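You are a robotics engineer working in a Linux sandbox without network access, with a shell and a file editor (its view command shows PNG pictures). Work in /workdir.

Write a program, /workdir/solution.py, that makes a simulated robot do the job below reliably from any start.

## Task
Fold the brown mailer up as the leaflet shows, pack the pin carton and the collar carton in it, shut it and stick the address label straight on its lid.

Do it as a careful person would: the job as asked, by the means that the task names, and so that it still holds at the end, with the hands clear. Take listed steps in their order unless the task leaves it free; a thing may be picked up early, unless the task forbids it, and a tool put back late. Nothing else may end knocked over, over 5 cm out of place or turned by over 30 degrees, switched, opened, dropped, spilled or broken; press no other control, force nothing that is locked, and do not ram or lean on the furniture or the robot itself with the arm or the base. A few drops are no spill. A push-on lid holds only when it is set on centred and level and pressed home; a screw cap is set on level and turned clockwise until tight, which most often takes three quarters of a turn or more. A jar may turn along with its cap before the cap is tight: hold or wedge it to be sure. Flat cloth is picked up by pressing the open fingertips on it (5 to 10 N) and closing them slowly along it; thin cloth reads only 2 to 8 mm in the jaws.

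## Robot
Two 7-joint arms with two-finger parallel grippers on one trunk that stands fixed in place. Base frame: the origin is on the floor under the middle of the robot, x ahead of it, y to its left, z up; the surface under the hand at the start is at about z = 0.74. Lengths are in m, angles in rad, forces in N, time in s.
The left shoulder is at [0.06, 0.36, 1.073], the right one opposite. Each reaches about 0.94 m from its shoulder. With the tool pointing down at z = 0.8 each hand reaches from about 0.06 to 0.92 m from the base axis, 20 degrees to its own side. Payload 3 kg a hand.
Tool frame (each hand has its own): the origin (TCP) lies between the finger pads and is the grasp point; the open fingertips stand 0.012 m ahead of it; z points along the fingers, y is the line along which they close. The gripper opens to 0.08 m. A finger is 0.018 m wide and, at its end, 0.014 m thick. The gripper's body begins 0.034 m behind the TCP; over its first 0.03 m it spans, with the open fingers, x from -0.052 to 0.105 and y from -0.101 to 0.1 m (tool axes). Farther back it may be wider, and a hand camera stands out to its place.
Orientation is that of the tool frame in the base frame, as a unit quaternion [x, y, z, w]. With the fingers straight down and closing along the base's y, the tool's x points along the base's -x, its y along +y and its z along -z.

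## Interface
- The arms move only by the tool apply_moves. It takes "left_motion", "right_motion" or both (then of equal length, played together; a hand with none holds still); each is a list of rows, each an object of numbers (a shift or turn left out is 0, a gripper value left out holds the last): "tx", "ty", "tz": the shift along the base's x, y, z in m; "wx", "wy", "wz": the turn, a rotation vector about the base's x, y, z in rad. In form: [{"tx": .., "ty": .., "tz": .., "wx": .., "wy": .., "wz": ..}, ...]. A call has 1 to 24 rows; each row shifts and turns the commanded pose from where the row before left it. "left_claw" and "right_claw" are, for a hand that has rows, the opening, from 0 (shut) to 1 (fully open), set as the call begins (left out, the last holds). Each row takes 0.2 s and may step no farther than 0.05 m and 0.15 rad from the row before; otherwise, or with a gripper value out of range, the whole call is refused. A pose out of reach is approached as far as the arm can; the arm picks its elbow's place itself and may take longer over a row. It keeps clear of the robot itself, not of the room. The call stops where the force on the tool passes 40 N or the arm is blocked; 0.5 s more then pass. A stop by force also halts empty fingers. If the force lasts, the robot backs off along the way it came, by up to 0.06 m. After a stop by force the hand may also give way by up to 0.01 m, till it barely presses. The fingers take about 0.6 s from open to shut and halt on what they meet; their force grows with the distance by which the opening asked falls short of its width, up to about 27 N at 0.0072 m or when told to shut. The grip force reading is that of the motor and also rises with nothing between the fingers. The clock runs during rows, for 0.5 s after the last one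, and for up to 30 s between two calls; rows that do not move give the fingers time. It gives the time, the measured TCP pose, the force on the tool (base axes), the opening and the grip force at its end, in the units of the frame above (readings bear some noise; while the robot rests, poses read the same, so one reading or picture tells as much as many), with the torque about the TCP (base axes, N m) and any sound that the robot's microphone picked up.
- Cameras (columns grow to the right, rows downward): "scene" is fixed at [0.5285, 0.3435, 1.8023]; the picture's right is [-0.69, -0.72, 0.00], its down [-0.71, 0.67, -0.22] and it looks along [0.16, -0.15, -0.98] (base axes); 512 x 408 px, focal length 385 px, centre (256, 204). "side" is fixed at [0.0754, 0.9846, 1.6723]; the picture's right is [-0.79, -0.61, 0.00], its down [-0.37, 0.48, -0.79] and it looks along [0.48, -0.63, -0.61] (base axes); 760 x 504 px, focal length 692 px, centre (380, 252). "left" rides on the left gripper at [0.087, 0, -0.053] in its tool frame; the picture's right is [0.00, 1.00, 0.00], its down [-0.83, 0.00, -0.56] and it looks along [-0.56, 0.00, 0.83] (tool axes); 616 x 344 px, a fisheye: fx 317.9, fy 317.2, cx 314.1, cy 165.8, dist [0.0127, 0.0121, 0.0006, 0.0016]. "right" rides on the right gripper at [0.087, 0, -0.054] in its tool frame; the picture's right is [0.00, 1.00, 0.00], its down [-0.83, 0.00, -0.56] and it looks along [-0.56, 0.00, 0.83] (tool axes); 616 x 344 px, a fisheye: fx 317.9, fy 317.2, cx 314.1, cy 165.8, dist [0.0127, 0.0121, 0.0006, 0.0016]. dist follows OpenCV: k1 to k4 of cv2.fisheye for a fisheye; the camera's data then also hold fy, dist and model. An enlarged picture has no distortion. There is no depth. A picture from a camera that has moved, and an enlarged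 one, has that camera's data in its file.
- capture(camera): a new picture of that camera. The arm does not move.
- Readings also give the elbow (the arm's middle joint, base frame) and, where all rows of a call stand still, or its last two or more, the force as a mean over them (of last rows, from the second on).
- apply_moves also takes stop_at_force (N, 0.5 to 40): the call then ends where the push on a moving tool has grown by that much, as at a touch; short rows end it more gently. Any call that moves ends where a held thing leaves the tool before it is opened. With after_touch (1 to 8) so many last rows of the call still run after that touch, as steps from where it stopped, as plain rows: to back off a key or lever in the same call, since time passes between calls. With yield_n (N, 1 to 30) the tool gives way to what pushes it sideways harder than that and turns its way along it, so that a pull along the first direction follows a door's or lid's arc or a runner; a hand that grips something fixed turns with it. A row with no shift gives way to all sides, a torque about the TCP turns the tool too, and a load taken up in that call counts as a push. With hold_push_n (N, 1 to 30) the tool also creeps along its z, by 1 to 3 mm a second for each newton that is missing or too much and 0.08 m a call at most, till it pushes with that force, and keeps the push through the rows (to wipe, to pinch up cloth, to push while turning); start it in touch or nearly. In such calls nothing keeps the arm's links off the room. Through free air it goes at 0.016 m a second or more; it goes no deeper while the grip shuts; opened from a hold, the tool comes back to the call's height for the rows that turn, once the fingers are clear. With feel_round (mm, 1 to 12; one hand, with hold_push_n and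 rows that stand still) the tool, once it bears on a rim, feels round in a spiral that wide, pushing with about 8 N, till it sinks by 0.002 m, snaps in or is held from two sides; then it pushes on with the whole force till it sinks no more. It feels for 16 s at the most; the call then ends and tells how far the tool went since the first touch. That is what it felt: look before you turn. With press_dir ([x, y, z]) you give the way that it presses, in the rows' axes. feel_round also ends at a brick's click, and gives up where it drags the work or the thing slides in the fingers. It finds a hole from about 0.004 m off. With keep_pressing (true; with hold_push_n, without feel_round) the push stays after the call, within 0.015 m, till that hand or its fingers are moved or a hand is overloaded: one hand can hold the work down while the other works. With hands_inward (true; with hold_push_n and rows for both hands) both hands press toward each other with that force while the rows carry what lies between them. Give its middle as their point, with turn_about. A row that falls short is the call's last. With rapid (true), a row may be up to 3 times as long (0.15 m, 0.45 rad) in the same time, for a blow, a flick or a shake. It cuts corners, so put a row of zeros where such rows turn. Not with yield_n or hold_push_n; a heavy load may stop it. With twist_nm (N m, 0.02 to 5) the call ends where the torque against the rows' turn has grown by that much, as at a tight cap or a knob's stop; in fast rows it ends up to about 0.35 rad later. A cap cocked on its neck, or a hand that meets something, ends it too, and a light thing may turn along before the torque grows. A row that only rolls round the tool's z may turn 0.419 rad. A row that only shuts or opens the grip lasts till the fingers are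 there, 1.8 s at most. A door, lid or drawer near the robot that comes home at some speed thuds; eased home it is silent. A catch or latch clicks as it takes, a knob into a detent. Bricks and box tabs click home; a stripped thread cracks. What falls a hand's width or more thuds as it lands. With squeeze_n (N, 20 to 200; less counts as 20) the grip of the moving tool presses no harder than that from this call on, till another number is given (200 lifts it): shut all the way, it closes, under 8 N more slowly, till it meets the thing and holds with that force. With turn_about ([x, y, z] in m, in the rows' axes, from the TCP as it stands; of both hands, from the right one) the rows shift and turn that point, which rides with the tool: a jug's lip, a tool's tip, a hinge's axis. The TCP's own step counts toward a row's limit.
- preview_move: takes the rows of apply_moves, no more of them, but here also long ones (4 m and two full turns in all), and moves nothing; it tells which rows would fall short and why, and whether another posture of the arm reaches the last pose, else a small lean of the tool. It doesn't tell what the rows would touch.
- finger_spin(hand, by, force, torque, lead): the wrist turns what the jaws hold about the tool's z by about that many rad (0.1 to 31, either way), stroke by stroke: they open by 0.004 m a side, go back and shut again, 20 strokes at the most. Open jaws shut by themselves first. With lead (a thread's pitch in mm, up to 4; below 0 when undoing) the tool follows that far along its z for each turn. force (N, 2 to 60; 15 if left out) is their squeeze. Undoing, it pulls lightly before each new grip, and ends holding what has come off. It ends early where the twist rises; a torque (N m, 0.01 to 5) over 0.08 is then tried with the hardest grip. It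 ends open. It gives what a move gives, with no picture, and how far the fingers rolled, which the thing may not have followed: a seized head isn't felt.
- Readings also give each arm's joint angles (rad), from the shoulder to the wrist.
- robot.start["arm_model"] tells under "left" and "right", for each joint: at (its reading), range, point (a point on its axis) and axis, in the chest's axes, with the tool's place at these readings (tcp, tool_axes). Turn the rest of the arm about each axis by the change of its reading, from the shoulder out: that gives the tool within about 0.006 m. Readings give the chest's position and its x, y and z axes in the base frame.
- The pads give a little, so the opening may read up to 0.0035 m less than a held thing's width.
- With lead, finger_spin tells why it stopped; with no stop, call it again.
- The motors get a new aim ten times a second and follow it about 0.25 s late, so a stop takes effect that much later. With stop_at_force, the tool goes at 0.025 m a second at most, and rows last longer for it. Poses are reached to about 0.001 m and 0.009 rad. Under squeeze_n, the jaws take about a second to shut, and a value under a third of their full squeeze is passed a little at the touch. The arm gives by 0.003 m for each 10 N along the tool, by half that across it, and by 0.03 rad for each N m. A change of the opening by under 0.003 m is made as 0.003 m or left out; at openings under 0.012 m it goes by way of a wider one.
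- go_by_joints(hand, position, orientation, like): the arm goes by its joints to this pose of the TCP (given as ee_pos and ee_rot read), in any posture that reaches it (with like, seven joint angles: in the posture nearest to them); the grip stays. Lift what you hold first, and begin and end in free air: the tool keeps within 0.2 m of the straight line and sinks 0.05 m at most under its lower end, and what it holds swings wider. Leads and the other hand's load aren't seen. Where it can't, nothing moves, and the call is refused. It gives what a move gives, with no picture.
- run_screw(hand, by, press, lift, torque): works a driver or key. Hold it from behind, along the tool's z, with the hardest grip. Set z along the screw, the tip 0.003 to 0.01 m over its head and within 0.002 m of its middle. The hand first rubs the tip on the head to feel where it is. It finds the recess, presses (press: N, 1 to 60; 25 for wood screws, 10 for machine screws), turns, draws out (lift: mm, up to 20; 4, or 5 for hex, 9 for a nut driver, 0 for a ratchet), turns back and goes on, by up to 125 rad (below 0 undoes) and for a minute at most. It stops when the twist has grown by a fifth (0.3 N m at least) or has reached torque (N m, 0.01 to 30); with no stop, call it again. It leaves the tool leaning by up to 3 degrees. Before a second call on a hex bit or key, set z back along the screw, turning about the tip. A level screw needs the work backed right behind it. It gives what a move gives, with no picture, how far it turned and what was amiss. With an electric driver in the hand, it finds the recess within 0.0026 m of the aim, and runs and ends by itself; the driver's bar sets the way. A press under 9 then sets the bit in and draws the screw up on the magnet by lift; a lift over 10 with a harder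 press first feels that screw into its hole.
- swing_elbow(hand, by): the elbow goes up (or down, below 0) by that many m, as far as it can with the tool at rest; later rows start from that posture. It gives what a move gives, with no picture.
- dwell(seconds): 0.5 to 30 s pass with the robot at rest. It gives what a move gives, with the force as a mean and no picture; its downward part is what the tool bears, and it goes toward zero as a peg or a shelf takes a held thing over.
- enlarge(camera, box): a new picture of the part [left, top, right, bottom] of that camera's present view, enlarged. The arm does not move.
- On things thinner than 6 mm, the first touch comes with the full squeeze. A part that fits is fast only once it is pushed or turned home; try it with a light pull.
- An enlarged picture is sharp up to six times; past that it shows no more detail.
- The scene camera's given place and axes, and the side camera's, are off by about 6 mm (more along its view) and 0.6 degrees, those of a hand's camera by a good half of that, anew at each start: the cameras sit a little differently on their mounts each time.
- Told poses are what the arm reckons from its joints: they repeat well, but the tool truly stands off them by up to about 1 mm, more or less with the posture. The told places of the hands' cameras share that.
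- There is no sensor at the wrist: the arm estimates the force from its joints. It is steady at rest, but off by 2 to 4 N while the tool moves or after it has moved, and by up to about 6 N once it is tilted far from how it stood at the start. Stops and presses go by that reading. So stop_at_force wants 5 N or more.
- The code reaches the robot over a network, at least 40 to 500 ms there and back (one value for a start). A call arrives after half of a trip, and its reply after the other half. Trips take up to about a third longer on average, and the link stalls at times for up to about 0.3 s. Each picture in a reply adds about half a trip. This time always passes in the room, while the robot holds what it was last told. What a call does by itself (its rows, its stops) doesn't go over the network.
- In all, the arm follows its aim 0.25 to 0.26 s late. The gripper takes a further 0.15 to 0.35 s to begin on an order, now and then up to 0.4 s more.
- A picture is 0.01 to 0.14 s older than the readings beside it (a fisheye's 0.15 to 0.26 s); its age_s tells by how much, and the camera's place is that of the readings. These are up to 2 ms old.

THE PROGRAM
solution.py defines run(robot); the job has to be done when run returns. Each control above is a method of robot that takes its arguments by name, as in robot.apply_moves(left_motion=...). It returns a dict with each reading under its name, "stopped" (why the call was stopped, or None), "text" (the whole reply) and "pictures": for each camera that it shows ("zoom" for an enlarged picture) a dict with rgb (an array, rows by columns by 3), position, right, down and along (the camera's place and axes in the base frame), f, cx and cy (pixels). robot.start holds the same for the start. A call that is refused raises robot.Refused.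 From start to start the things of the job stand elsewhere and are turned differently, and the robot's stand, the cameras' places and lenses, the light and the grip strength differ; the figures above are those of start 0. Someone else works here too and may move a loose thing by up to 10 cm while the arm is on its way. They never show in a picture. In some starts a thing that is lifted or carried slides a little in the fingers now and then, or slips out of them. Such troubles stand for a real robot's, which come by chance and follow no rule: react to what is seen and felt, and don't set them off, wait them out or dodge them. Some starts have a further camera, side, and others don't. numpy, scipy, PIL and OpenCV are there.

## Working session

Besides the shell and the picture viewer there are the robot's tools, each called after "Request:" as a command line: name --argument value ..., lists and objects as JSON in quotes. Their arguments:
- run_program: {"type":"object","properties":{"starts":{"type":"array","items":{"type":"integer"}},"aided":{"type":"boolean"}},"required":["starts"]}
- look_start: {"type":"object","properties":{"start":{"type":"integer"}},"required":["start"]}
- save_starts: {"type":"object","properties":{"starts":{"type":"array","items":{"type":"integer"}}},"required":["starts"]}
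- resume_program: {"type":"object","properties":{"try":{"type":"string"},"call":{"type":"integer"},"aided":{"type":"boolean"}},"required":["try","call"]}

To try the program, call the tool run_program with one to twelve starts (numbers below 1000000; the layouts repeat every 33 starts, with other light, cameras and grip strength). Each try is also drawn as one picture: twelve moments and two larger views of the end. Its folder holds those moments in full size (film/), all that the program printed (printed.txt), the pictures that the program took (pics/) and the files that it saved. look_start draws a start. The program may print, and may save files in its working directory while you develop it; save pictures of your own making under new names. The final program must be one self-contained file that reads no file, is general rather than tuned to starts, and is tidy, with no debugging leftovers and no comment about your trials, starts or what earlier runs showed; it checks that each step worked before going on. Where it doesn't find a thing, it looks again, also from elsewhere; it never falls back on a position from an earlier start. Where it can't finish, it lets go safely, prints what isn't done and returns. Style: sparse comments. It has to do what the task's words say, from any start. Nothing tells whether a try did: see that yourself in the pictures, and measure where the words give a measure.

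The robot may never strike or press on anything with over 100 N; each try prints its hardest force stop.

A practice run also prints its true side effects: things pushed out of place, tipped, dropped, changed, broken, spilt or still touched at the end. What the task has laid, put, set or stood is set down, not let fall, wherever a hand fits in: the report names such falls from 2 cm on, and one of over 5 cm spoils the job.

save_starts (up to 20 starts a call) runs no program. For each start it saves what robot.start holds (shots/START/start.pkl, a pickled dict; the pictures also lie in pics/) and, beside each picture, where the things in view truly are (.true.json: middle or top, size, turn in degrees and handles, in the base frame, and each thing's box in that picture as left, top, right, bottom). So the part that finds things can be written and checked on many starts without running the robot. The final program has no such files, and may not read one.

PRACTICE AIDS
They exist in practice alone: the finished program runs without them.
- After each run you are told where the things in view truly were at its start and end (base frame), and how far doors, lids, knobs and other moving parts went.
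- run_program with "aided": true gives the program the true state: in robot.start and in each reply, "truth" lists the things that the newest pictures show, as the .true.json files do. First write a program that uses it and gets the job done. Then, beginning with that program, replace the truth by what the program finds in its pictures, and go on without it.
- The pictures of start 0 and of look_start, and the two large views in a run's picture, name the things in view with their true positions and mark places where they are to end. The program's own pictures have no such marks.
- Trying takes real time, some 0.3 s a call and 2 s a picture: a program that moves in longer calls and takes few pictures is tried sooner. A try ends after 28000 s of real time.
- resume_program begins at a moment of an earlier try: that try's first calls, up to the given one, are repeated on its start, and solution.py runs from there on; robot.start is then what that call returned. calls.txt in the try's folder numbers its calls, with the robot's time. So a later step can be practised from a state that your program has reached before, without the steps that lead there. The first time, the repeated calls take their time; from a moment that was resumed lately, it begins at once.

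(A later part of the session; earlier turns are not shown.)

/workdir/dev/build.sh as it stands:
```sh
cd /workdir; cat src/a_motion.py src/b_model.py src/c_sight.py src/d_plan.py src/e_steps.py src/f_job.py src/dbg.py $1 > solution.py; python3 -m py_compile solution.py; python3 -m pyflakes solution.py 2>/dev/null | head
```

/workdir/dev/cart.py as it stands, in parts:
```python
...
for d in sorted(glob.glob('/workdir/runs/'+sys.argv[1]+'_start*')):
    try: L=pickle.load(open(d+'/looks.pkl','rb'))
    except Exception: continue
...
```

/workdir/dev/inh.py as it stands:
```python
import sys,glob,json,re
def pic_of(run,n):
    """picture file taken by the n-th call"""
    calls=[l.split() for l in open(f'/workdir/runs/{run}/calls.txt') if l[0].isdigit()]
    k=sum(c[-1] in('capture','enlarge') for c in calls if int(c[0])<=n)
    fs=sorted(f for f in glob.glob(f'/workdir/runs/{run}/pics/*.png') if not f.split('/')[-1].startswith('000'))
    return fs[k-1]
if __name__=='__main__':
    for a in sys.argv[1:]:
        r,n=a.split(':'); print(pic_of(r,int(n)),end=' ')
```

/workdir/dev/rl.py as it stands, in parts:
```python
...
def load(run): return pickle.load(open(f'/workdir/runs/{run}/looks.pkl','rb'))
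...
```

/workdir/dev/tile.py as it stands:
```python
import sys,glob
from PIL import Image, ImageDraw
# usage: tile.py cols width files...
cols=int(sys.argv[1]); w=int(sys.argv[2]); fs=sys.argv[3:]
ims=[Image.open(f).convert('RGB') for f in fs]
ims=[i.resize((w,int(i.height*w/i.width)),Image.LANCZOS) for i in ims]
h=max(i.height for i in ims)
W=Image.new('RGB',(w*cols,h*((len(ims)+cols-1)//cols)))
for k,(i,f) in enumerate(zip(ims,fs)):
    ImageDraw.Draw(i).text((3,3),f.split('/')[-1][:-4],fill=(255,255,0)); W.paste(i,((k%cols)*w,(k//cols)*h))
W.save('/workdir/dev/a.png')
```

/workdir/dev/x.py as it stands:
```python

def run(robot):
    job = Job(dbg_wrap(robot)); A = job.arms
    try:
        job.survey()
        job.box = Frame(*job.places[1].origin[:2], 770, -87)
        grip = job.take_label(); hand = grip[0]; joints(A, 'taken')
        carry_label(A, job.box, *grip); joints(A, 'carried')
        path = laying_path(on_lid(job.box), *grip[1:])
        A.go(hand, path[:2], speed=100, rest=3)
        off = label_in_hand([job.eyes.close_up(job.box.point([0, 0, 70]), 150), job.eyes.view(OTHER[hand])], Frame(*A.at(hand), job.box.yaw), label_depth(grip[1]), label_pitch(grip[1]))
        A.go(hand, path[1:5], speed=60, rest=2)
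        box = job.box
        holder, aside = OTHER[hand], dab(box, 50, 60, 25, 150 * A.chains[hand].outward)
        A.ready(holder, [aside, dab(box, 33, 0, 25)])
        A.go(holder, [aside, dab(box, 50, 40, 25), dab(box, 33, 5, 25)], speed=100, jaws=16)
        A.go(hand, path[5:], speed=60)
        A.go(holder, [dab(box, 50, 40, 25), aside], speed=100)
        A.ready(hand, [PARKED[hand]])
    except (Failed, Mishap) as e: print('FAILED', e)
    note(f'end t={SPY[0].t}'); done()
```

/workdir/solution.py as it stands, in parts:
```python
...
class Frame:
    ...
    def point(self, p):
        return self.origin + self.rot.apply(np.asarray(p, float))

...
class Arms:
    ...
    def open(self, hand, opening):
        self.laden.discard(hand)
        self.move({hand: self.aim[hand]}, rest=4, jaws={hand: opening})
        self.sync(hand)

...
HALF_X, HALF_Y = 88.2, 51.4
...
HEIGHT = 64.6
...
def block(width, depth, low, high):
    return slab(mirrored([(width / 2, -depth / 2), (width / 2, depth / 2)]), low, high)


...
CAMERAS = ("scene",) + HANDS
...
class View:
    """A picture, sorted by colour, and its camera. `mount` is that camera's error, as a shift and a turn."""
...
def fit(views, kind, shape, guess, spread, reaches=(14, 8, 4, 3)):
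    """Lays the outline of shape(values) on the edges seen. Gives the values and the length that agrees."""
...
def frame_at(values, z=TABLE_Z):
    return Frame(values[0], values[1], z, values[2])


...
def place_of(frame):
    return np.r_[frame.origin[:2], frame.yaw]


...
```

```bash
cd /workdir; python3 dev/mkres.py 060_start27 575 '
box=job.box; arms=A
def roof(lid, opening):
    front = 66 - lid
    depth = (opening - 1.5 / cos(front) - 1.5 / cos(lid)) / (sin(front) / cos(front) + sin(lid) / cos(lid))
    y, z = ridge(lid)
    return over_lid(box, y + (depth * sin(lid) + 1.5) / cos(lid) - opening / 2, z - depth)
def st(tag, pic=None):
    snap(A,"right","r_"+pic) if pic else job.eyes.view("right")
    t=box.local(A.at("left")); R=box.rot.inv()
    note(f"{tag} tip {t} F {R.apply(A.force(chr(108)+chr(101)+chr(102)+chr(116)))} w {A.width(HANDS[0]):.1f} " + " ".join(w for w in tfolds().split() if w[:2] in ("bw","li","tf","ll","rl") and w[:3]!="liw"))
A.ready("right",[box.pose([330,40,170],hand_rot(0,10))]); A.go("right",box.pose([330,40,170],hand_rot(0,10)))
y, z = ridge(0) - [6, 0]
arms.ready("left", [over_lid(box, y, z + 60), roof(30, 38), over_lid(box, -42, 58)])
arms.go("left", over_lid(box, y, z + 60), jaws=42, rest=2); st("over")
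arms.go("left", over_lid(box, y, z - 7), speed=30); st("down","0")
for low, high, opening in ((3, 30, 38), (34, 42, 44), (45, 50, 52), (53, 74, 60)):
    for a in np.linspace(low, high, 6 if low<5 else 2):
        arms.move({"left": roof(a, opening)}, speed=30, jaws={"left":opening}); st(f"roof {a:.0f}", f"{a:.0f}")
for y, z, opening in ((-30, 76, 60), (-36, 72, 44), (-42, 68, 32), (-42, 58, 32)):
    arms.move({"left": over_lid(box, y, z)}, speed=15, rest=1, jaws={"left":opening}); st(f"end {y} {z}", f"z{z}")
arms.wait(5); st("wait")
arms.go("left", over_lid(box, -42, 90), speed=20); st("up","up")
'; bash dev/build.sh dev/x.py
```

```text
(no output)
```

Request:
resume_program --try "060_start27" --call 575 --aided true

```text
start 27: the program ran to its end; ended at 1233 s after 45 calls; force stops 0; side effects: pk box lid is still touched; picture: runs/061_start27/film.png
truly, at the start (base frame, m): brown mailer middle [0.539, -0.177, 0.741], turned -34.0 degrees; pin carton middle [0.46, 0.176, 0.75], turned 136.0 degrees; brown mailer inside top [0.541, -0.173, 0.743], turned -34.0 degrees; collar carton middle [0.665, 0.209, 0.749], turned 32.0 degrees; address label middle [0.637, -0.387, 0.815], turned -101.0 degrees; brown mailer right front ear middle [0.583, -0.304, 0.741], turned to -0.0 degrees (shut 90.0, open 0.0); brown mailer front wall middle [0.493, -0.245, 0.741], turned to 0.0 degrees (shut 90.0, open 0.0); label feeder middle [0.682, -0.396, 0.777], turned -101.0 degrees; brown mailer right outer wall middle [0.639, -0.243, 0.741], turned to -0.0 degrees (shut 90.0, open 0.0); brown mailer right wall top middle [0.668, -0.262, 0.741], turned to -0.0 degrees (shut 90.0, open 0.0); brown mailer tuck flap middle [0.672, 0.025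, 0.741], turned to -0.0 degrees (shut 90.0, open 0.0); brown mailer left front ear middle [0.404, -0.185, 0.741], turned to -0.0 degrees (shut 90.0, open 0.0); leaflet middle [0.892, 0.043, 0.873], turned -91.0 degrees; brown mailer right inner wall middle [0.696, -0.281, 0.741], turned to -0.0 degrees (shut 90.0, open 0.0); brown mailer left lid wing middle [0.546, 0.016, 0.741], turned to 0.0 degrees (shut 90.0, open 0.0); brown mailer left outer wall middle [0.439, -0.11, 0.741], turned to -0.0 degrees (shut 90.0, open 0.0)
truly, at the end (base frame, m): brown mailer middle [0.576, 0.007, 0.741], turned -88.0 degrees; pin carton middle [0.581, 0.044, 0.753], turned -178.0 degrees; brown mailer inside top [0.58, 0.007, 0.743], turned -88.0 degrees; collar carton middle [0.48, 0.568, 0.749], turned -3.0 degrees; address label middle [0.637, -0.387, 0.815], turned -101.0 degrees; brown mailer tuck flap middle [0.504, 0.005, 0.817], turned to 41.7 degrees (shut 90.0, open 0.0); brown mailer lid middle [0.577, 0.007, 0.817], turned to 74.2 degrees (shut 90.0, open 0.0); brown mailer front wall middle [0.525, 0.005, 0.773], turned to 90.8 degrees (shut 90.0, open 0.0); brown mailer left lid wing middle [0.569, 0.082, 0.795], turned to 93.8 degrees (shut 90.0, open 0.0); brown mailer left wall top middle [0.573, 0.092, 0.804], turned to 92.1 degrees (shut 90.0, open 0.0); brown mailer right lid wing middle [0.574, -0.069, 0.795], turned to 92.2 degrees (shut 90.0, open 0.0); brown mailer left front ear middle [0.544, 0.091, 0.771], turned to 89.5 degrees (shut 90.0, open 0.0); brown mailer right wall top middle [0.579, -0.078, 0.804], turned to 92.0 degrees (shut 90.0, open 0.0); brown mailer right front ear middle [0.55, -0.079, 0.771], turned to 89.5 degrees (shut 90.0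, open 0.0); brown mailer left inner wall middle [0.573, 0.088, 0.774], turned to 87.3 degrees (shut 90.0, open 0.0); brown mailer right inner wall middle [0.579, -0.074, 0.774], turned to 87.4 degrees (shut 90.0, open 0.0)
truly, parts that move: brown mailer right front ear turns from 90 (shut) to 0 (open) degrees: -0 at the start, -39.4 to 148.8 on the way, 89.5 at the end; brown mailer front wall turns from 90 (shut) to 0 (open) degrees: 0 at the start, 0 to 150 on the way, 90.8 at the end; brown mailer right outer wall turns from 90 (shut) to 0 (open) degrees: -0 at the start, -0.1 to 90.4 on the way, 89.6 at the end; brown mailer right wall top turns from 90 (shut) to 0 (open) degrees: -0 at the start, -0.8 to 95.7 on the way, 92 at the end; brown mailer tuck flap turns from 90 (shut) to 0 (open) degrees: -0 at the start, -0 to 98.2 on the way, 41.7 at the end; brown mailer left front ear turns from 90 (shut) to 0 (open) degrees: -0 at the start, -39.4 to 154.1 on the way, 89.5 at the end; brown mailer right inner wall turns from 90 (shut) to 0 (open) degrees: -0 at the start, -0 to 111.6 on the way, 87.4 at the end; brown mailer left lid wing turns from 90 (shut) to 0 (open) degrees: 0 at the start, 0 to 161.2 on the way, 93.8 at the end
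```

```bash
cd /workdir; grep -v '^\.$\|^ *$' runs/061_start27/printed.txt | cut -c1-200; ls runs/061_start27; head -5 runs/061_start27/calls.txt; grep -n 'look t' runs/060_start27/printed.txt | tail -8 | cut -c1-80
```

```text
[1] survey t=1191 blank [558.   7. -91.] err [-1.6 -0.6 -0.4] cartons [([-94.4, 130.6, -44.3]), ([ 186.5, -359.7,   35.1])] edge 350.0 places [([528.,  60.]), ([560.,  10.])] room 51 22
[6] over tip [ -0.1  45.6 224.2] F [-1.2  0.9  1.1] w 43.7 bw=90 llw=94 rlw=92 tf=49
[8] down tip [  0.1  47.5 164.5] F [-3.  -1.1 12.9] w 41.1 bw=89 llw=94 lid=-4 rlw=92 tf=98
[10] roof 3 tip [  0.3  34.6 164.8] F [-5.9 -0.6 29.1] w 38.1 bw=89 llw=94 rlw=92 tf=93
[12] roof 8 tip [  0.6  27.3 164.3] F [-8.  -1.3 35.9] w 37.7 bw=89 llw=94 lid=7 rlw=92 tf=88
[14] roof 14 tip [  0.4  16.  141.8] F [-0.8 -1.1  4.7] w 37.7 bw=89 llw=94 lid=64 rlw=92 tf=59
[16] roof 19 tip [  0.5   9.5 136.4] F [-0.4 -2.7  5.1] w 37.7 bw=89 llw=94 lid=69 rlw=92 tf=56
[18] roof 25 tip [  0.3   4.  130.6] F [-1.4 -2.1  4.5] w 37.7 bw=89 llw=94 lid=74 rlw=92 tf=56
[20] roof 30 tip [  0.3  -0.8 125.5] F [-1.5 -1.7  3.6] w 37.7 bw=89 llw=94 lid=79 rlw=92 tf=55
[22] roof 34 tip [  0.1  -4.1 116.7] F [-0.6 -1.9  2.6] w 44.0 bw=88 llw=94 lid=56 rlw=92 tf=62
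[24] roof 42 tip [ -0.3  -8.5 108.7] F [-0.8 -2.1  1.3] w 44.0 bw=89 llw=94 lid=61 rlw=92 tf=62
[26] roof 45 tip [  0.2  -8.2 100.4] F [-1.3 -1.3  0.9] w 52.2 bw=90 llw=94 lid=63 rlw=92 tf=66
[28] roof 50 tip [ 0.2 -9.9 96.2] F [-0.8 -0.5  0.8] w 52.2 bw=90 llw=94 lid=66 rlw=92 tf=65
[30] roof 53 tip [-0.3 -8.2 89.2] F [-1.4 -2.1  0.6] w 60.3 bw=90 llw=94 lid=68 rlw=92 tf=66
[32] roof 74 tip [  0.1 -13.3  77.3] F [-0.3  0.7  1.9] w 59.9 bw=91 llw=94 lid=78 rlw=92 tf=53
[34] end -30 76 tip [ -0.1 -30.5  77.2] F [-1.8 -0.   0.3] w 60.3 bw=91 llw=94 lid=80 rlw=92 tf=53
[36] end -36 72 tip [  0.2 -36.3  72.8] F [-1.9  0.6  0.8] w 44.4 bw=91 llw=94 lid=84 rlw=92 tf=52
[38] end -42 68 tip [ -0.  -40.5  71.3] F [-2.3  2.4  5. ] w 33.3 bw=91 llw=94 lid=86 rlw=92 tf=45
[40] end -42 58 tip [  0.3 -40.   68.6] F [-5.7 -0.  19.4] w 32.9 bw=91 llw=94 lid=87 rlw=92 tf=28
[42] wait tip [  0.5 -40.1  68.1] F [-4.8  0.2 18.2] w 32.9 bw=91 llw=94 lid=87 rlw=92 tf=28
[44] up tip [  0.1 -42.7  91.2] F [-0.8 -0.1 -0.8] w 32.9 bw=91 llw=94 lid=74 rlw=92 tf=42
[45] end address label [396.  47.  75.] yaw -13.0 tilt 0
[45] end pin carton [-37.   6.  13.] yaw -90.0 tilt 0
[45] end collar carton [-564.  -76.    9.] yaw 85.0 tilt 0
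[45] bw=91 fw=91 lbe=89 lfe=90 liw=87 llw=94 low=90 lwt=92 lid=74 rbe=89 rfe=90 riw=87 rlw=92 row=90 rwt=92 tf=42
[45] end t=1233
calls.txt
film
film.png
looks.pkl
pics
printed.txt
r_0.png
r_14.png
r_19.png
r_25.png
r_3.png
r_30.png
r_34.png
r_42.png
r_45.png
r_50.png
r_53.png
r_74.png
r_8.png
r_up.png
r_z58.png
r_z68.png
r_z72.png
r_z76.png
room.png
solution.py
survey.pkl
1 0.1 s capture
2 3.1 s go_by_joints
3 4.1 s apply_moves
4 6.6 s go_by_joints
5 6.7 s capture
39:[471]   look t=994 at [558.   7. -92.] err [-0.6 -1.1 -0.6] misfit [0] bw=89 
43:[501]   look t=1046 at [558.   7. -92.] err [-0.7 -1.  -0.6] misfit [0] bw=89
45:[530]   look t=1104 at [558.   6. -92.] err [-0.6 -0.9  0.1] misfit [0, 1156]
47:[559]   look t=1165 at [558.   7. -92.] err [-0.7 -0.9 -0.5] misfit [0, 1341]
49:[575]   look t=1194 at [558.   7. -91.] err [-0.6 -0.6 -0.4] misfit [0, 779] 
53:[590]   look t=1218 at [559.   8. -91.] err [-0.4 -0.5 -0.3] misfit [5843, 0]
56:[613]   look t=1260 at [557.   6. -92.] err [-1.3 -0.5 -0.6] misfit [0, 5452]
62:[670]   look t=1372 at [556.   6. -92.] err [-1.2 -0.6 -0.6] misfit [0] bw=91
```

```bash
cd /workdir; python3 dev/tile.py 3 616 runs/061_start27/r_{0,3,8,14,53,z58}.png
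```

```text
(no output)
```

View /workdir/dev/a.png

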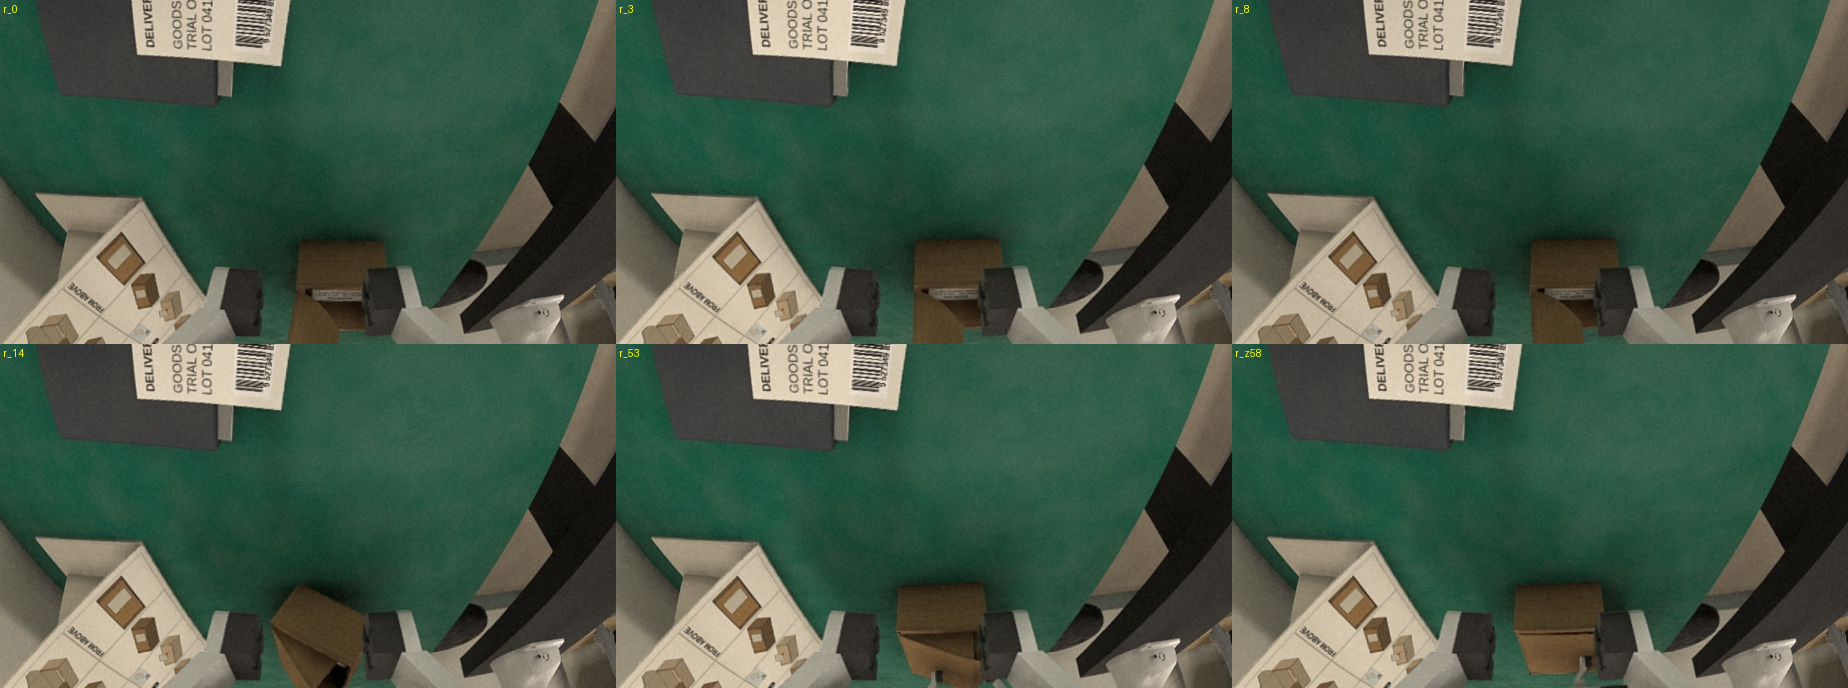

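```bash
cd /workdir; bash dev/build.sh; cat > dev/lidchk.py <<'E'
import sys,pickle,glob; sys.path.insert(0,'/workdir')
from solution import *
def lid_gap(views, box):
    def shape(values):
        corners = block(2 * HALF_X + 3, 2 * HALF_Y + 3, 0, HEIGHT + 1)
        corners[4:, 2] += values[3] * (corners[4:, 1] < 0)
        return [frame_at(values).point(corners)]
    return [fit(views, "card", shape, np.r_[place_of(box), g], np.array([10, 10, 5, 20]), (14, 8, 4, 3)) for g in (0,15,50)]
for d in sorted(glob.glob('runs/060_start*')+glob.glob('runs/059_start*')):
    L=pickle.load(open(d+'/looks.pkl','rb'))
    for l in L:
        if 'lid' in l['states'][0]:
            V=[View(p,l['mounts'][CAMERAS.index(c)]) for _,c,p in l['pics']]
            r=lid_gap(V,frame_at(l['result'][0])); T=l['truth']
            print(d[5:],l['n'],f"true lid={T['lid']['now']:.0f}",[(round(v[3],1),int(a)) for v,a in r], (r[0][0][:3]-[T['brown mailer']['centre'][0]*1e3,T['brown mailer']['centre'][1]*1e3,T['brown mailer']['yaw']]))
E
python3 dev/lidchk.py | sed 's/np.float64//g'
```

```text
059_start12 598 true lid=58 [((2.8), 1820), ((7.3), 1860), ((53.8), 1800)] [ 0.8 -0.1  0. ]
059_start12 656 true lid=92 [((-0.4), 1980), ((-0.4), 1940), ((-0.4), 1935)] [ 0.8 -0.9  0.2]
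059_start16 581 true lid=92 [((0.3), 2025), ((0.3), 2035), ((0.3), 2040)] [-0.7  0.   0.3]
059_start16 638 true lid=92 [((0.2), 2035), ((0.3), 2025), ((0.3), 2030)] [-0.9 -0.1  0.3]
059_start2 593 true lid=92 [((-0.2), 2020), ((-0.2), 2000), ((-0.1), 2000)] [-1.1  1.1 -0.3]
059_start2 650 true lid=92 [((-0.4), 1985), ((-0.3), 1985), ((-0.3), 1980)] [-1.5  0.4  0.6]
059_start28 552 true lid=92 [((-0.1), 1905), ((0.0), 1915), ((-0.1), 1890)] [-0.2  0.8 -0.5]
059_start28 609 true lid=92 [((-0.3), 1915), ((-0.3), 1910), ((-0.3), 1910)] [ 0.4  0.8 -0.5]
059_start32 588 true lid=2 [((-0.3), 1475), ((-0.2), 1480), ((-0.1), 1495)] [ 1.2 -0.4  0.2]
059_start32 610 true lid=92 [((-0.4), 1965), ((-0.4), 1955), ((-0.4), 1955)] [1.3 0.  0.2]
059_start32 674 true lid=92 [((-0.7), 2005), ((-0.7), 2000), ((-0.7), 1995)] [ 1.  -0.6  0.2]
059_start6 593 true lid=92 [((0.3), 1945), ((0.4), 1940), ((0.2), 1915)] [0.7 0.6 0.4]
059_start6 651 true lid=92 [((-0.3), 1960), ((-0.2), 1945), ((-0.3), 1950)] [0.1 1.2 0.4]
060_start1 603 true lid=92 [((-0.6), 1965), ((-0.6), 1965), ((-0.6), 1935)] [ 0.1 -0.1  0.1]
060_start1 660 true lid=92 [((-0.7), 1910), ((-0.7), 1925), ((-0.7), 1920)] [ 0.8  0.4 -0.1]
060_start10 602 true lid=92 [((-0.1), 1990), ((-0.1), 1995), ((-0.1), 2015)] [-1.  -0.8 -0.6]
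060_start10 660 true lid=92 [((0.1), 2035), ((0.1), 2045), ((0.1), 2045)] [-0.6 -0.6 -0.5]
060_start11 569 true lid=92 [((-0.2), 1970), ((-0.2), 1985), ((-0.1), 2000)] [-1.9 -1.5 -0.1]
060_start11 626 true lid=92 [((-0.4), 1940), ((-0.4), 1940), ((-0.4), 1955)] [-1.5 -0.8 -0.1]
060_start14 732 true lid=11 [((-0.2), 1605), ((-0.3), 1605), ((-0.2), 1610)] [0.4 0.5 0.3]
060_start14 754 true lid=53 [((5.6), 1455), ((5.7), 1445), ((67.1), 1465)] [-0.6  0.8 -0.2]
060_start14 761 true lid=53 [((7.3), 1490), ((8.0), 1485), ((67.8), 1505)] [-0.5  0.7 -0.2]
060_start14 818 true lid=54 [((6.0), 1425), ((5.9), 1430), ((63.2), 1410)] [-0.5  0.4  0.6]
060_start15 568 true lid=80 [((6.0), 1970), ((4.9), 1985), ((5.5), 1980)] [-0.8 -0.7 -0.2]
060_start15 626 true lid=80 [((6.9), 1950), ((6.6), 1950), ((7.2), 1935)] [-0.5 -0.9 -0.3]
060_start18 718 true lid=92 [((-0.5), 1440), ((-0.5), 1435), ((-0.5), 1435)] [-0.5 -1.1  0.2]
060_start18 775 true lid=92 [((-0.9), 1455), ((-0.9), 1480), ((-0.9), 1445)] [ 0.  -1.6  0.2]
060_start27 590 true lid=1 [((-0.6), 1585), ((-0.6), 1590), ((-0.6), 1585)] [ 0.3 -0.1 -0.5]
060_start27 613 true lid=80 [((1.4), 1735), ((1.5), 1720), ((1.6), 1735)] [-0.5  0.6 -0.5]
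060_start27 670 true lid=80 [((1.3), 1765), ((1.7), 1780), ((1.3), 1770)] [-0.4  0.1 -0.5]
060_start3 581 true lid=92 [((-0.4), 1315), ((-0.3), 1320), ((-0.4), 1325)] [-0.4  0.5  0.3]
060_start3 638 true lid=92 [((-0.5), 1305), ((-0.6), 1290), ((-0.5), 1300)] [-0.6  0.2  0.4]
060_start4 589 true lid=92 [((-0.5), 1940), ((-0.5), 1940), ((-0.4), 1940)] [0.2 0.6 0.3]
060_start4 646 true lid=92 [((-0.3), 1990), ((-0.3), 2005), ((-0.2), 1995)] [-0.2  0.3  0.3]
```

```bash
cd /workdir; grep -v 'inside\|^\.$\|^ *$' runs/059_start12/printed.txt | sed -n '/fold the tuck/,$p' | sed 's/l[bf]e=[-0-9]* //g; s/r[bf]e=[-0-9]* //g; s/[lr]ow=[0-9]* //g' | cut -c1-230; python3 dev/tile.py 3 616 $(python3 dev/inh.py 060_start27:611 060_start27:612 060_start27:613 059_start12:596 059_start12:597 059_start12:598)
```

```text
[569] fold the tuck
[576]   look t=1112 at [547.  94. -90.] err [ 0.3 -0.6 -0.4] misfit [0, 865] bw=89 fw=90 liw=87 llw=94 lwt=92 riw=89 rlw=92 rwt=91 tf=49
[591] shut the lid
[598]   look t=1152 at [528.  93. -91.] err [ 0.6 -0.5  0. ] misfit [701, 4262] bw=90 fw=90 liw=89 llw=94 lwt=91 lid=58 riw=90 rlw=92 rwt=89 tf=106
[604] label [ 608.7 -271.6  -98.1] err [-0.3  0.4 -0.1] grip ('left', 0, 0)
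[609] label again [ 1.6 -2.4 -0.2]
[617] glance [-1.  -1.3  0.5] 368.049068374637
[620] label in hand [ 1.6  0.3 -0.9 34. ] 385
[656]   look t=1265 at [528.  94. -91.] err [ 0.6 -1.3  0.1] misfit [0] bw=91 fw=89 liw=89 llw=94 lwt=90 lid=92 riw=90 rlw=92 rwt=89 tf=88
[659] label on lid [17.1  2.  -0.4]
[662] end address label [18.  2. 64.] yaw 0.0 tilt 3
[662] end pin carton [-27.  -1.  13.] yaw 89.0 tilt 0
[662] end collar carton [28.  1. 12.] yaw 90.0 tilt 0
[662] bw=91 fw=89 liw=89 llw=94 lwt=90 lid=92 riw=90 rlw=92 rwt=89 tf=88
[662] end t=1272
```

View /workdir/dev/a.png

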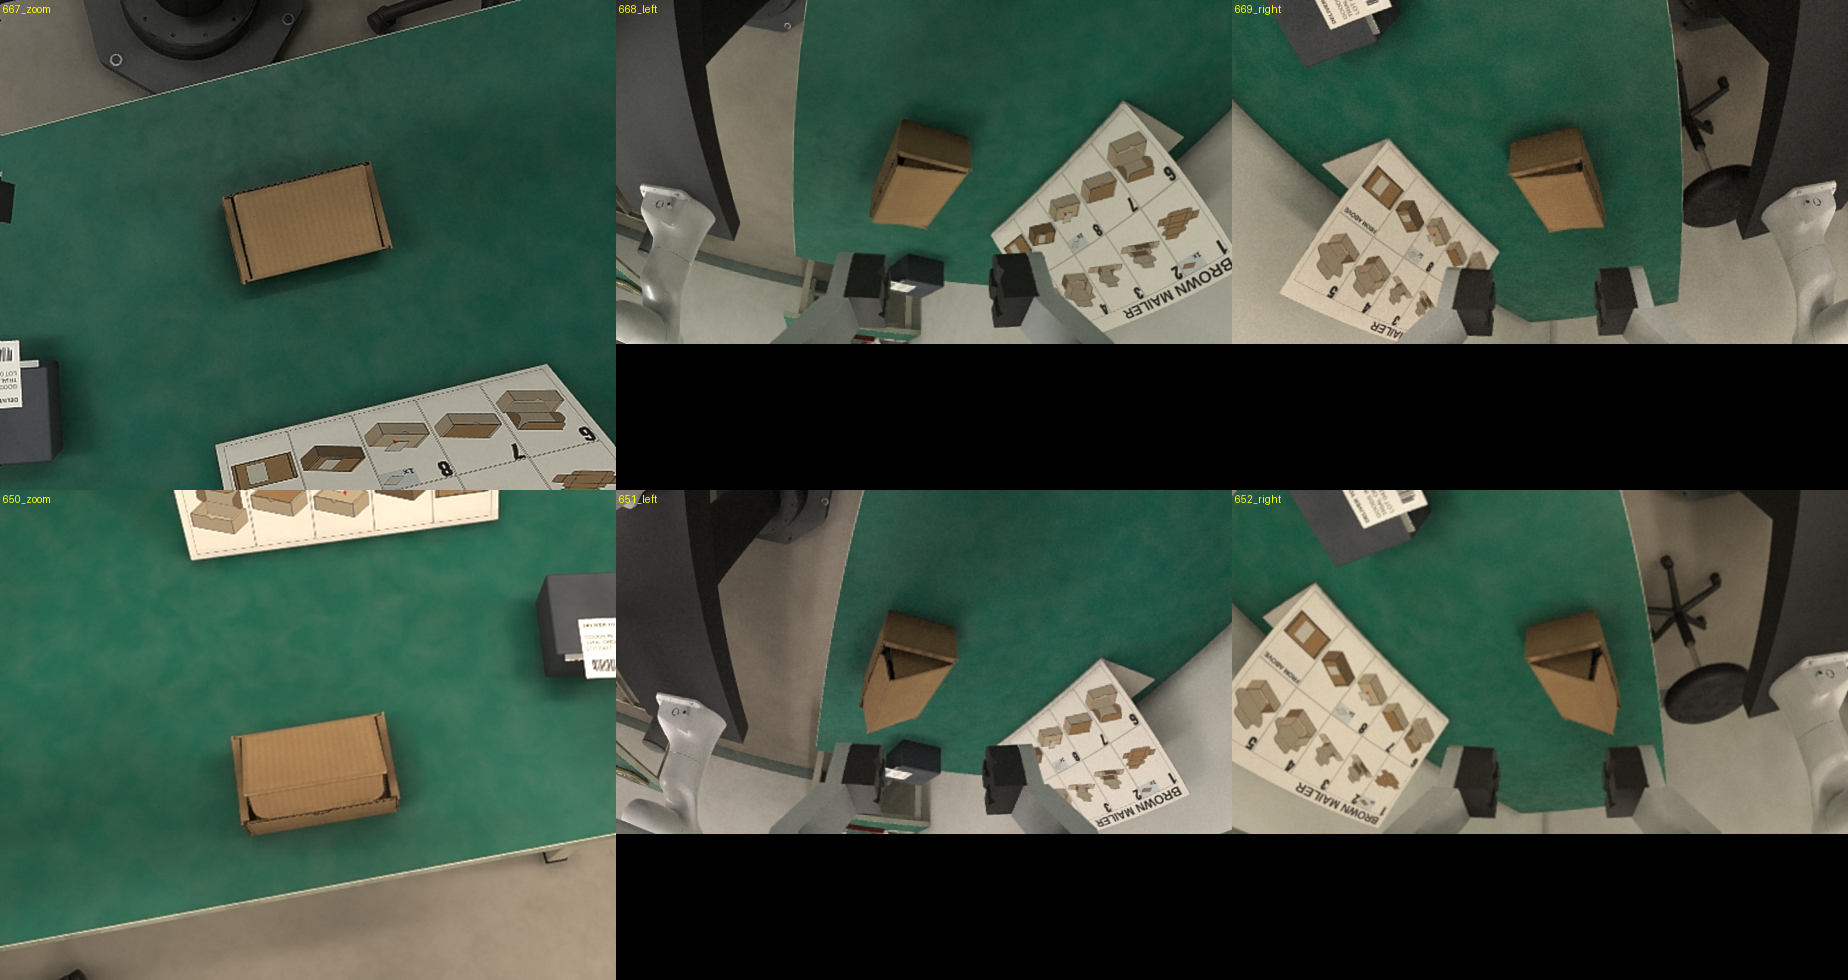

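```bash
cd /workdir; grep -v 'heard\|inside\|^\.$\|^ *$\|in hand\|glance\|again' runs/060_start7/printed.txt | cut -c1-200; for s in 0 14; do grep 'survey\|slide\|look t' runs/060_start$s/printed.txt | head -12 | cut -c1-200; done;  grep -h 'edge [-0-9.]* \[' runs/060_start{1,4,3,27,10,11,14,15,18,5}/printed.txt | awk 'NR%4==2' | cut -c1-100
```

```text
[26] survey t=30 blank [583.   2. -99.] err [1.  1.  0.1] cartons [([ 0.1,  2.5, -1.5]), ([1.4, 1.9, 0.1])] edge 452.0 places [([630.,  60.]), ([560.,   0.])] room 62 26
[62]   look t=92 at [583.   2. -99.] err [0.9 1.1 0.1] misfit [38] 
[62] slide {'left': ((-133, 53.5, -1, 1), 180), 'right': ((133, -53.5, 1, -1), 180)} [582.9   2.1 -98.9] [628.1  24.5  -0. ]
[90]   look t=157 at [629.  19.   2.] err [ 1.2  0.5 -0.4] misfit [43] 
[90] slide {'left': ((72.7, 209, 1, 1), 180), 'right': ((-133, -53.5, -1, -1), 180)} [629.2  18.5   1.6] [630.  60.   0.]
[115]   look t=204 at [629.  56.  -1.] err [1.5 0.3 0. ] misfit [44] 
[130]   edge 1.7 [ -3 -14   2] [-6  3 23] | [ -3 -16   6] [-6  4 23]
[138] raise the front wall
[146]   look t=265 at [631.  57.  -1.] err [1.7 0.6 0.2] misfit [18, 5844, 3100, 1731, 234, 9213] fw=89 lfe=-26 rfe=-26
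[161]   edge 0.1 [1 8 0] [-5 -6 29] | [ 5 19  2] [-5 -6 29]
[173] raise the back wall
[181]   look t=356 at [631.  56.  -1.] err [ 1.   0.2 -0.3] misfit [39148, 18, 5285, 16406, 27495, 18] fw=89 lfe=-26 rfe=-26
[196]   edge 0.0 [0 8 0] [-4 -6 31] | [ 4 18  2] [-4 -6 31]
[208] raise the back wall
[216]   look t=450 at [631.  56.  -2.] err [1.3 0.6 0.3] misfit [38980, 20, 5299, 16290, 27421, 20] fw=89 lfe=-26 rfe=-26
[231]   edge 0.2 [ 3  8 -1] [-5 -7 30] | [ 7 18  2] [-6 -8 30]
[243] raise the back wall
[251]   look t=544 at [631.  55.  -2.] err [ 1.2  1.  -0.2] misfit [38756, 23, 5241, 16271, 27453, 23] fw=89 lfe=-26 rfe=-26
[266]   edge 0.1 [2 6 0] [-5 -7 29] | [ 6 17  2] [-4 -7 29]
[278] raise the back wall
[286]   look t=638 at [631.  54.  -3.] err [1.4 0.1 0.4] misfit [38849, 12, 5258, 16267, 27455, 12] fw=89 lfe=-26 rfe=-26
Stopped: couldn't raise the back wall. Not done: fold the mailer up, pack the cartons, shut the mailer, stick the label on.
[287] end address label [  63. -425.   75.] yaw -97.0 tilt 0
[287] end pin carton [  7. 513.  10.] yaw -177.0 tilt 0
[287] end collar carton [-129.  506.    9.] yaw -178.0 tilt 0
[287] fw=89 lfe=-26 rfe=-26
[287] end t=638
[27] survey t=32 blank [655.  73. -52.] err [ 0.1  0.8 -0.1] cartons [([ 1.6,  1. , -0.3]), ([0.8, 0.8, 0.1])] edge 503.0 places [([681., 150.]), ([588., 210.])] room 27 25
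[63]   look t=98 at [655.  73. -52.] err [-0.   0.6 -0.1] misfit [36] 
[26] survey t=31 blank [604. 239. -73.] err [ 0.6  0.2 -0.1] cartons [([-1.7, -0.8, -1.4]), ([0. , 1.3, 0.8])] edge 500.0 places [([678., 150.]), ([585., 210.])] room 24 21
[62]   look t=94 at [604. 239. -73.] err [ 0.6  0.3 -0.1] misfit [0] 
[62] slide {'left': ((-133, 53.5, -1, 1), 180), 'right': ((133, -53.5, 1, -1), 180)} [603.6 239.3 -73.1] [648.5 163.9 -30.8]
[89]   look t=149 at [644. 164. -32.] err [0.6 0.4 0.1] misfit [38] 
[89] slide {'left': ((72.7, 209, 1, 1), 150), 'right': ((-133, -53.5, -1, -1), 180)} [643.6 164.4 -31.9] [678. 150.  -0.]
[112] slide: the right arm can't reach its work
[122]   look t=180 at [643. 164. -32.] err [0.4 0.5 0.1] misfit [38] 
[122] slide {'left': ((72.7, 209, 1, 1), 240), 'right': ((-133, -53.5, -1, -1), 180)} [643.4 164.5 -31.9] [678. 150.   0.]
[146] slide: the right arm can't reach its work
[156]   look t=216 at [643. 164. -32.] err [0.5 0.4 0.1] misfit [31] 
[156] slide {'left': ((-133, 53.5, -1, 1), 180), 'right': ((133, -53.5, 1, -1), 180)} [643.5 164.4 -31.9] [571.5 164.4 -31.9]
[181]   look t=265 at [575. 164. -32.] err [0.4 0.3 0.2] misfit [35] 
[151]   edge 1.1 [ 4 12 -1] [-1 -6 30] | [2 9 4] [-1 -6 31]
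[174]   edge 0.6 [ 1 11  1] [-1 -6 30] | [0 9 4] [-1 -7 30]
[159]   edge 0.6 [ 0  9 -1] [-4 -7 31] | [2 8 1] [-4 -7 30]
[167]   edge 0.8 [ 3 12 -1] [-2 -6 30] | [ 3 11  5] [-2 -6 30]
[164]   edge 0.3 [  1 -11   1] [-8  0 24] | [-2 -9  5] [-8  1 24]
[130]   edge 0.2 [  0 -11   2] [-9  1 23] | [ -2 -14   4] [-8  2 23]
[300]   edge 0.8 [ -1 -13   4] [-10   1  23] | [ -1 -15   5] [-9  2 23]
[128]   edge 1.0 [ -4 -12   1] [-2  1 24] | [ -4 -15   3] [-2  2 24]
[150]   edge 0.7 [-3 -9  0] [-7  2 24] | [ 0  0 -1] [-7  2 24]
[507]   edge 0.8 [-1 11  0] [-3  0 19] | [-2 12  7] [-3 -2 19]
[374]   edge 0.9 [ 2 14  0] [-1 -2 19] | [ 0 10  3] [-1 -5 20]
```

```bash
cd /workdir; ls runs/060_start7/film; sed -n 147,182p runs/060_start7/calls.txt | tr '\n' ';'; python3 dev/tile.py 3 616 runs/060_start7/film/0[789]*.png runs/060_start7/film/10*.png $(python3 dev/inh.py 060_start7:179 060_start7:180)
```

```text
00_0s.png
01_20s.png
02_39s.png
03_65s.png
04_96s.png
05_144s.png
06_214s.png
07_312s.png
08_418s.png
09_494s.png
10_596s.png
11_654s.png
147 278.0 s go_by_joints;148 279.8 s apply_moves;149 279.9 s enlarge;150 280.1 s capture;151 281.8 s apply_moves;152 283.9 s apply_moves;153 284.0 s enlarge;154 284.2 s capture;155 286.6 s apply_moves;156 288.4 s go_by_joints;157 290.2 s apply_moves;158 292.0 s apply_moves;159 294.6 s apply_moves;160 296.8 s apply_moves;161 301.6 s apply_moves;162 304.2 s apply_moves;163 306.6 s apply_moves;164 312.0 s apply_moves;165 315.6 s dwell;166 321.1 s apply_moves;167 325.3 s apply_moves;168 328.7 s apply_moves;169 330.3 s apply_moves;170 334.9 s dwell;171 338.9 s apply_moves;172 341.5 s apply_moves;173 343.1 s apply_moves;174 345.6 s apply_moves;175 349.9 s go_by_joints;176 352.2 s apply_moves;177 354.7 s go_by_joints;178 355.8 s dwell;179 355.9 s enlarge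;180 356.1 s capture;181 356.2 s capture;182 373.3 s go_by_joints;
```

View /workdir/dev/a.png

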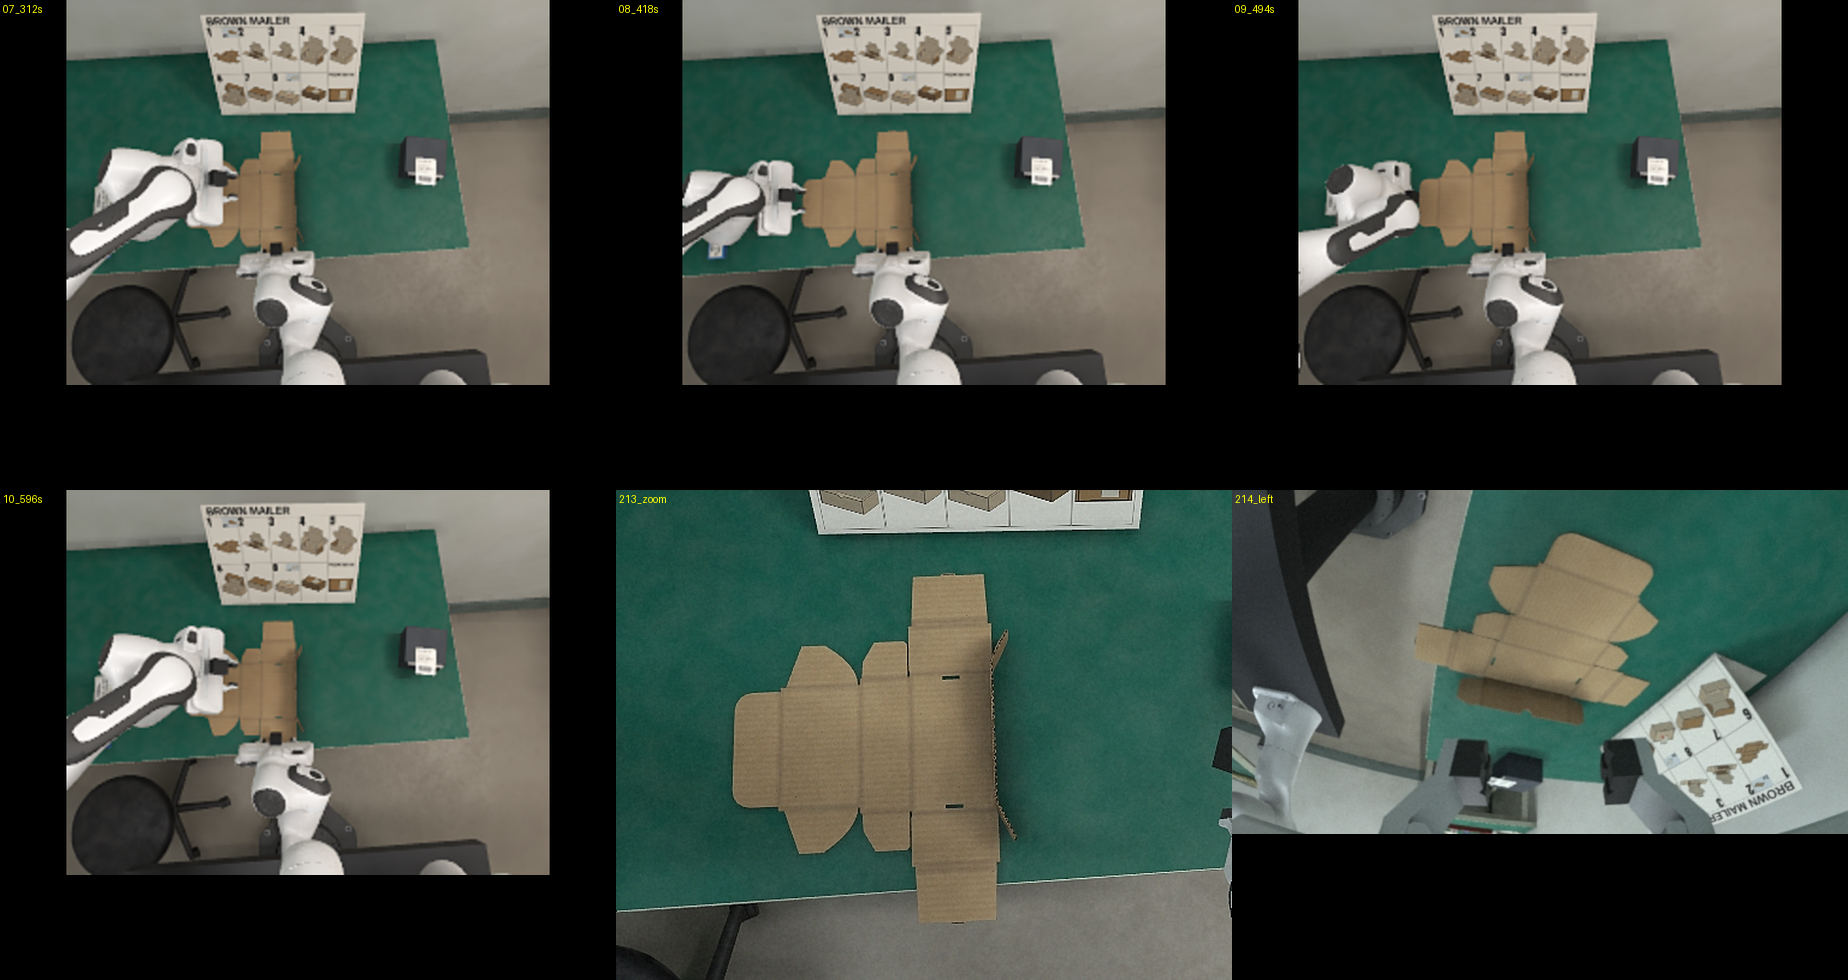

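```bash
cd /workdir; python3 dev/mkres.py 060_start7 146 '
box=job.box; arms=A; hand="left"
def pose_at(out, z, lean): return box.pose([0, out, z], hand_rot(90, lean), TIP_AHEAD)
def st(tag):
    job.eyes.view("scene"); t=box.local(A.at("left",TIP_AHEAD)); R=box.rot.inv(); m=TRUTH["brown mailer"]
    note(f"{tag} tip {t} F {R.apply(A.force(hand))} M {box.local(np.array(m[chr(99)+chr(101)+chr(110)+chr(116)+chr(114)+chr(101)])*1000)} " + " ".join("%s=%.1f"%(n[:4],TRUTH[n]["now"]) for n in ("back wall","lid","tuck flap")) + " n=%s"%[TRUTH[n]["n"] for n in ("back wall","lid","tuck flap")])
hold_down(arms, "right", lambda z: box.pose([-156, 0, z], hand_rot(180, 30), TIP_BEHIND), 30, 70, lambda: None)
arms.ready("left", [pose_at(280, 100, 0), pose_at(280, 0, 0)])
arms.go("left", pose_at(280, 100, 0), jaws=40)
hinge,end=TUCK_Y,END_Y
for over,top in ((-6.5,43),(-6.5,64)):
    def on_arc(beyond, a):
        r = end - hinge + beyond
        return pose_at(hinge + r * cos(a), level + r * sin(a), 0)
    arms.go(hand, pose_at(end + 6, 7, 0), speed=100, rest=1)
    arms.touch_down(hand, 13, TABLE_Z)
    level = arms.at(hand)[2] - TABLE_Z + 0.3
    arms.go(hand, [on_arc(3, 0), on_arc(over, 0)], speed=10, rest=1); st("a0")
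    for a in range(7,top,7):
        arms.go(hand, on_arc(over, a), speed=15, rest=1); st(f"a{a}")
    arms.go(hand, [on_arc(19, a), pose_at(end + 30, 40, 0)], speed=50); st("off")
    if TRUTH["tuck flap"]["now"]>5: break
'; bash dev/build.sh dev/x.py
```

```text
(no output)
```

Request:
resume_program --try "060_start7" --call 146 --aided true

```text
start 7: the program ran to its end; ended at 302 s after 27 calls; force stops 0; side effects: pk box left roll is still touched; picture: runs/062_start7/film.png
truly, at the start (base frame, m): brown mailer middle [0.582, 0.001, 0.741], turned -99.0 degrees; pin carton middle [0.525, 0.266, 0.75], turned 53.0 degrees; brown mailer inside top [0.586, 0.0, 0.743], turned -99.0 degrees; collar carton middle [0.665, 0.375, 0.749], turned 124.0 degrees; address label middle [0.671, -0.374, 0.815], turned -100.0 degrees; brown mailer left inner wall middle [0.611, 0.188, 0.741], turned to -0.0 degrees (shut 90.0, open 0.0); brown mailer left wall top middle [0.606, 0.154, 0.741], turned to -0.0 degrees (shut 90.0, open 0.0); brown mailer right back ear middle [0.646, -0.118, 0.741], turned to 0.0 degrees (shut 90.0, open 0.0); brown mailer left front ear middle [0.518, 0.12, 0.741], turned to -0.0 degrees (shut 90.0, open 0.0); brown mailer right lid wing middle [0.729, -0.123, 0.741], turned to 0.0 degrees (shut 90.0, open 0.0); brown mailer right inner wall middle [0.553, -0.186, 0.741], turned to -0.0 degrees (shut 90.0, open 0.0); brown mailer right wall top middle [0.558, -0.152, 0.741], turned to -0.0 degrees (shut 90.0, open 0.0); brown mailer left outer wall middle [0.601, 0.12, 0.741], turned to -0.0 degrees (shut 90.0, open 0.0); brown mailer right outer wall middle [0.564, -0.118, 0.741], turned to -0.0 degrees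 (shut 90.0, open 0.0); label feeder middle [0.715, -0.382, 0.777], turned -100.0 degrees; brown mailer back wall middle [0.664, -0.012, 0.741], turned to -0.0 degrees (shut 90.0, open 0.0)
truly, at the end (base frame, m): brown mailer middle [0.63, 0.055, 0.742], turned -2.0 degrees; pin carton middle [0.664, 0.566, 0.75], turned 180.0 degrees; brown mailer inside top [0.63, 0.059, 0.743], turned -2.0 degrees; collar carton middle [0.528, 0.566, 0.749], turned 179.0 degrees; address label middle [0.671, -0.374, 0.815], turned -100.0 degrees; brown mailer left wall top middle [0.475, 0.059, 0.741], turned to 0.2 degrees (shut 90.0, open 0.0); brown mailer left outer wall middle [0.51, 0.058, 0.741], turned to -0.2 degrees (shut 90.0, open 0.0); brown mailer left inner wall middle [0.441, 0.06, 0.742], turned to 0.2 degrees (shut 90.0, open 0.0); brown mailer left front ear middle [0.523, -0.005, 0.771], turned to -26.1 degrees (shut 90.0, open 0.0); brown mailer tuck flap middle [0.636, 0.296, 0.749], turned to 15.0 degrees (shut 90.0, open 0.0); brown mailer left back ear middle [0.524, 0.139, 0.742], turned to 0.6 degrees (shut 90.0, open 0.0); brown mailer lid middle [0.634, 0.219, 0.742], turned to 0.1 degrees (shut 90.0, open 0.0); brown mailer front wall middle [0.628, 0.003, 0.773], turned to 88.8 degrees (shut 90.0, open 0.0); brown mailer left lid wing middle [0.534, 0.222, 0.742], turned to 0.1 degrees (shut 90.0, open 0.0); brown mailer back wall middle [0.632, 0.138, 0.742], turned to -0.1 degrees (shut 90.0, open 0.0); brown mailer right lid wing middle [0.734, 0.216, 0.742], turned to 0.1 degrees (shut 90.0, open 0.0)
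truly, parts that move: brown mailer left inner wall turns from 90 (shut) to 0 (open) degrees: -0 at the start, -0 to 0.2 on the way, 0.2 at the end; brown mailer left wall top turns from 90 (shut) to 0 (open) degrees: -0 at the start, -0 to 0.2 on the way, 0.2 at the end; brown mailer right back ear turns from 90 (shut) to 0 (open) degrees: 0 at the start, 0 to 0 on the way, 0 at the end; brown mailer left front ear turns from 90 (shut) to 0 (open) degrees: -0 at the start, -55.8 to 0.1 on the way, -26.1 at the end; brown mailer right lid wing turns from 90 (shut) to 0 (open) degrees: 0 at the start, 0 to 0.1 on the way, 0.1 at the end; brown mailer right inner wall turns from 90 (shut) to 0 (open) degrees: -0 at the start, -0 to -0 on the way, -0 at the end; brown mailer right wall top turns from 90 (shut) to 0 (open) degrees: -0 at the start, -0 to 0.3 on the way, 0.3 at the end; brown mailer left outer wall turns from 90 (shut) to 0 (open) degrees: -0 at the start, -0.2 to 0.1 on the way, -0.2 at the end
```

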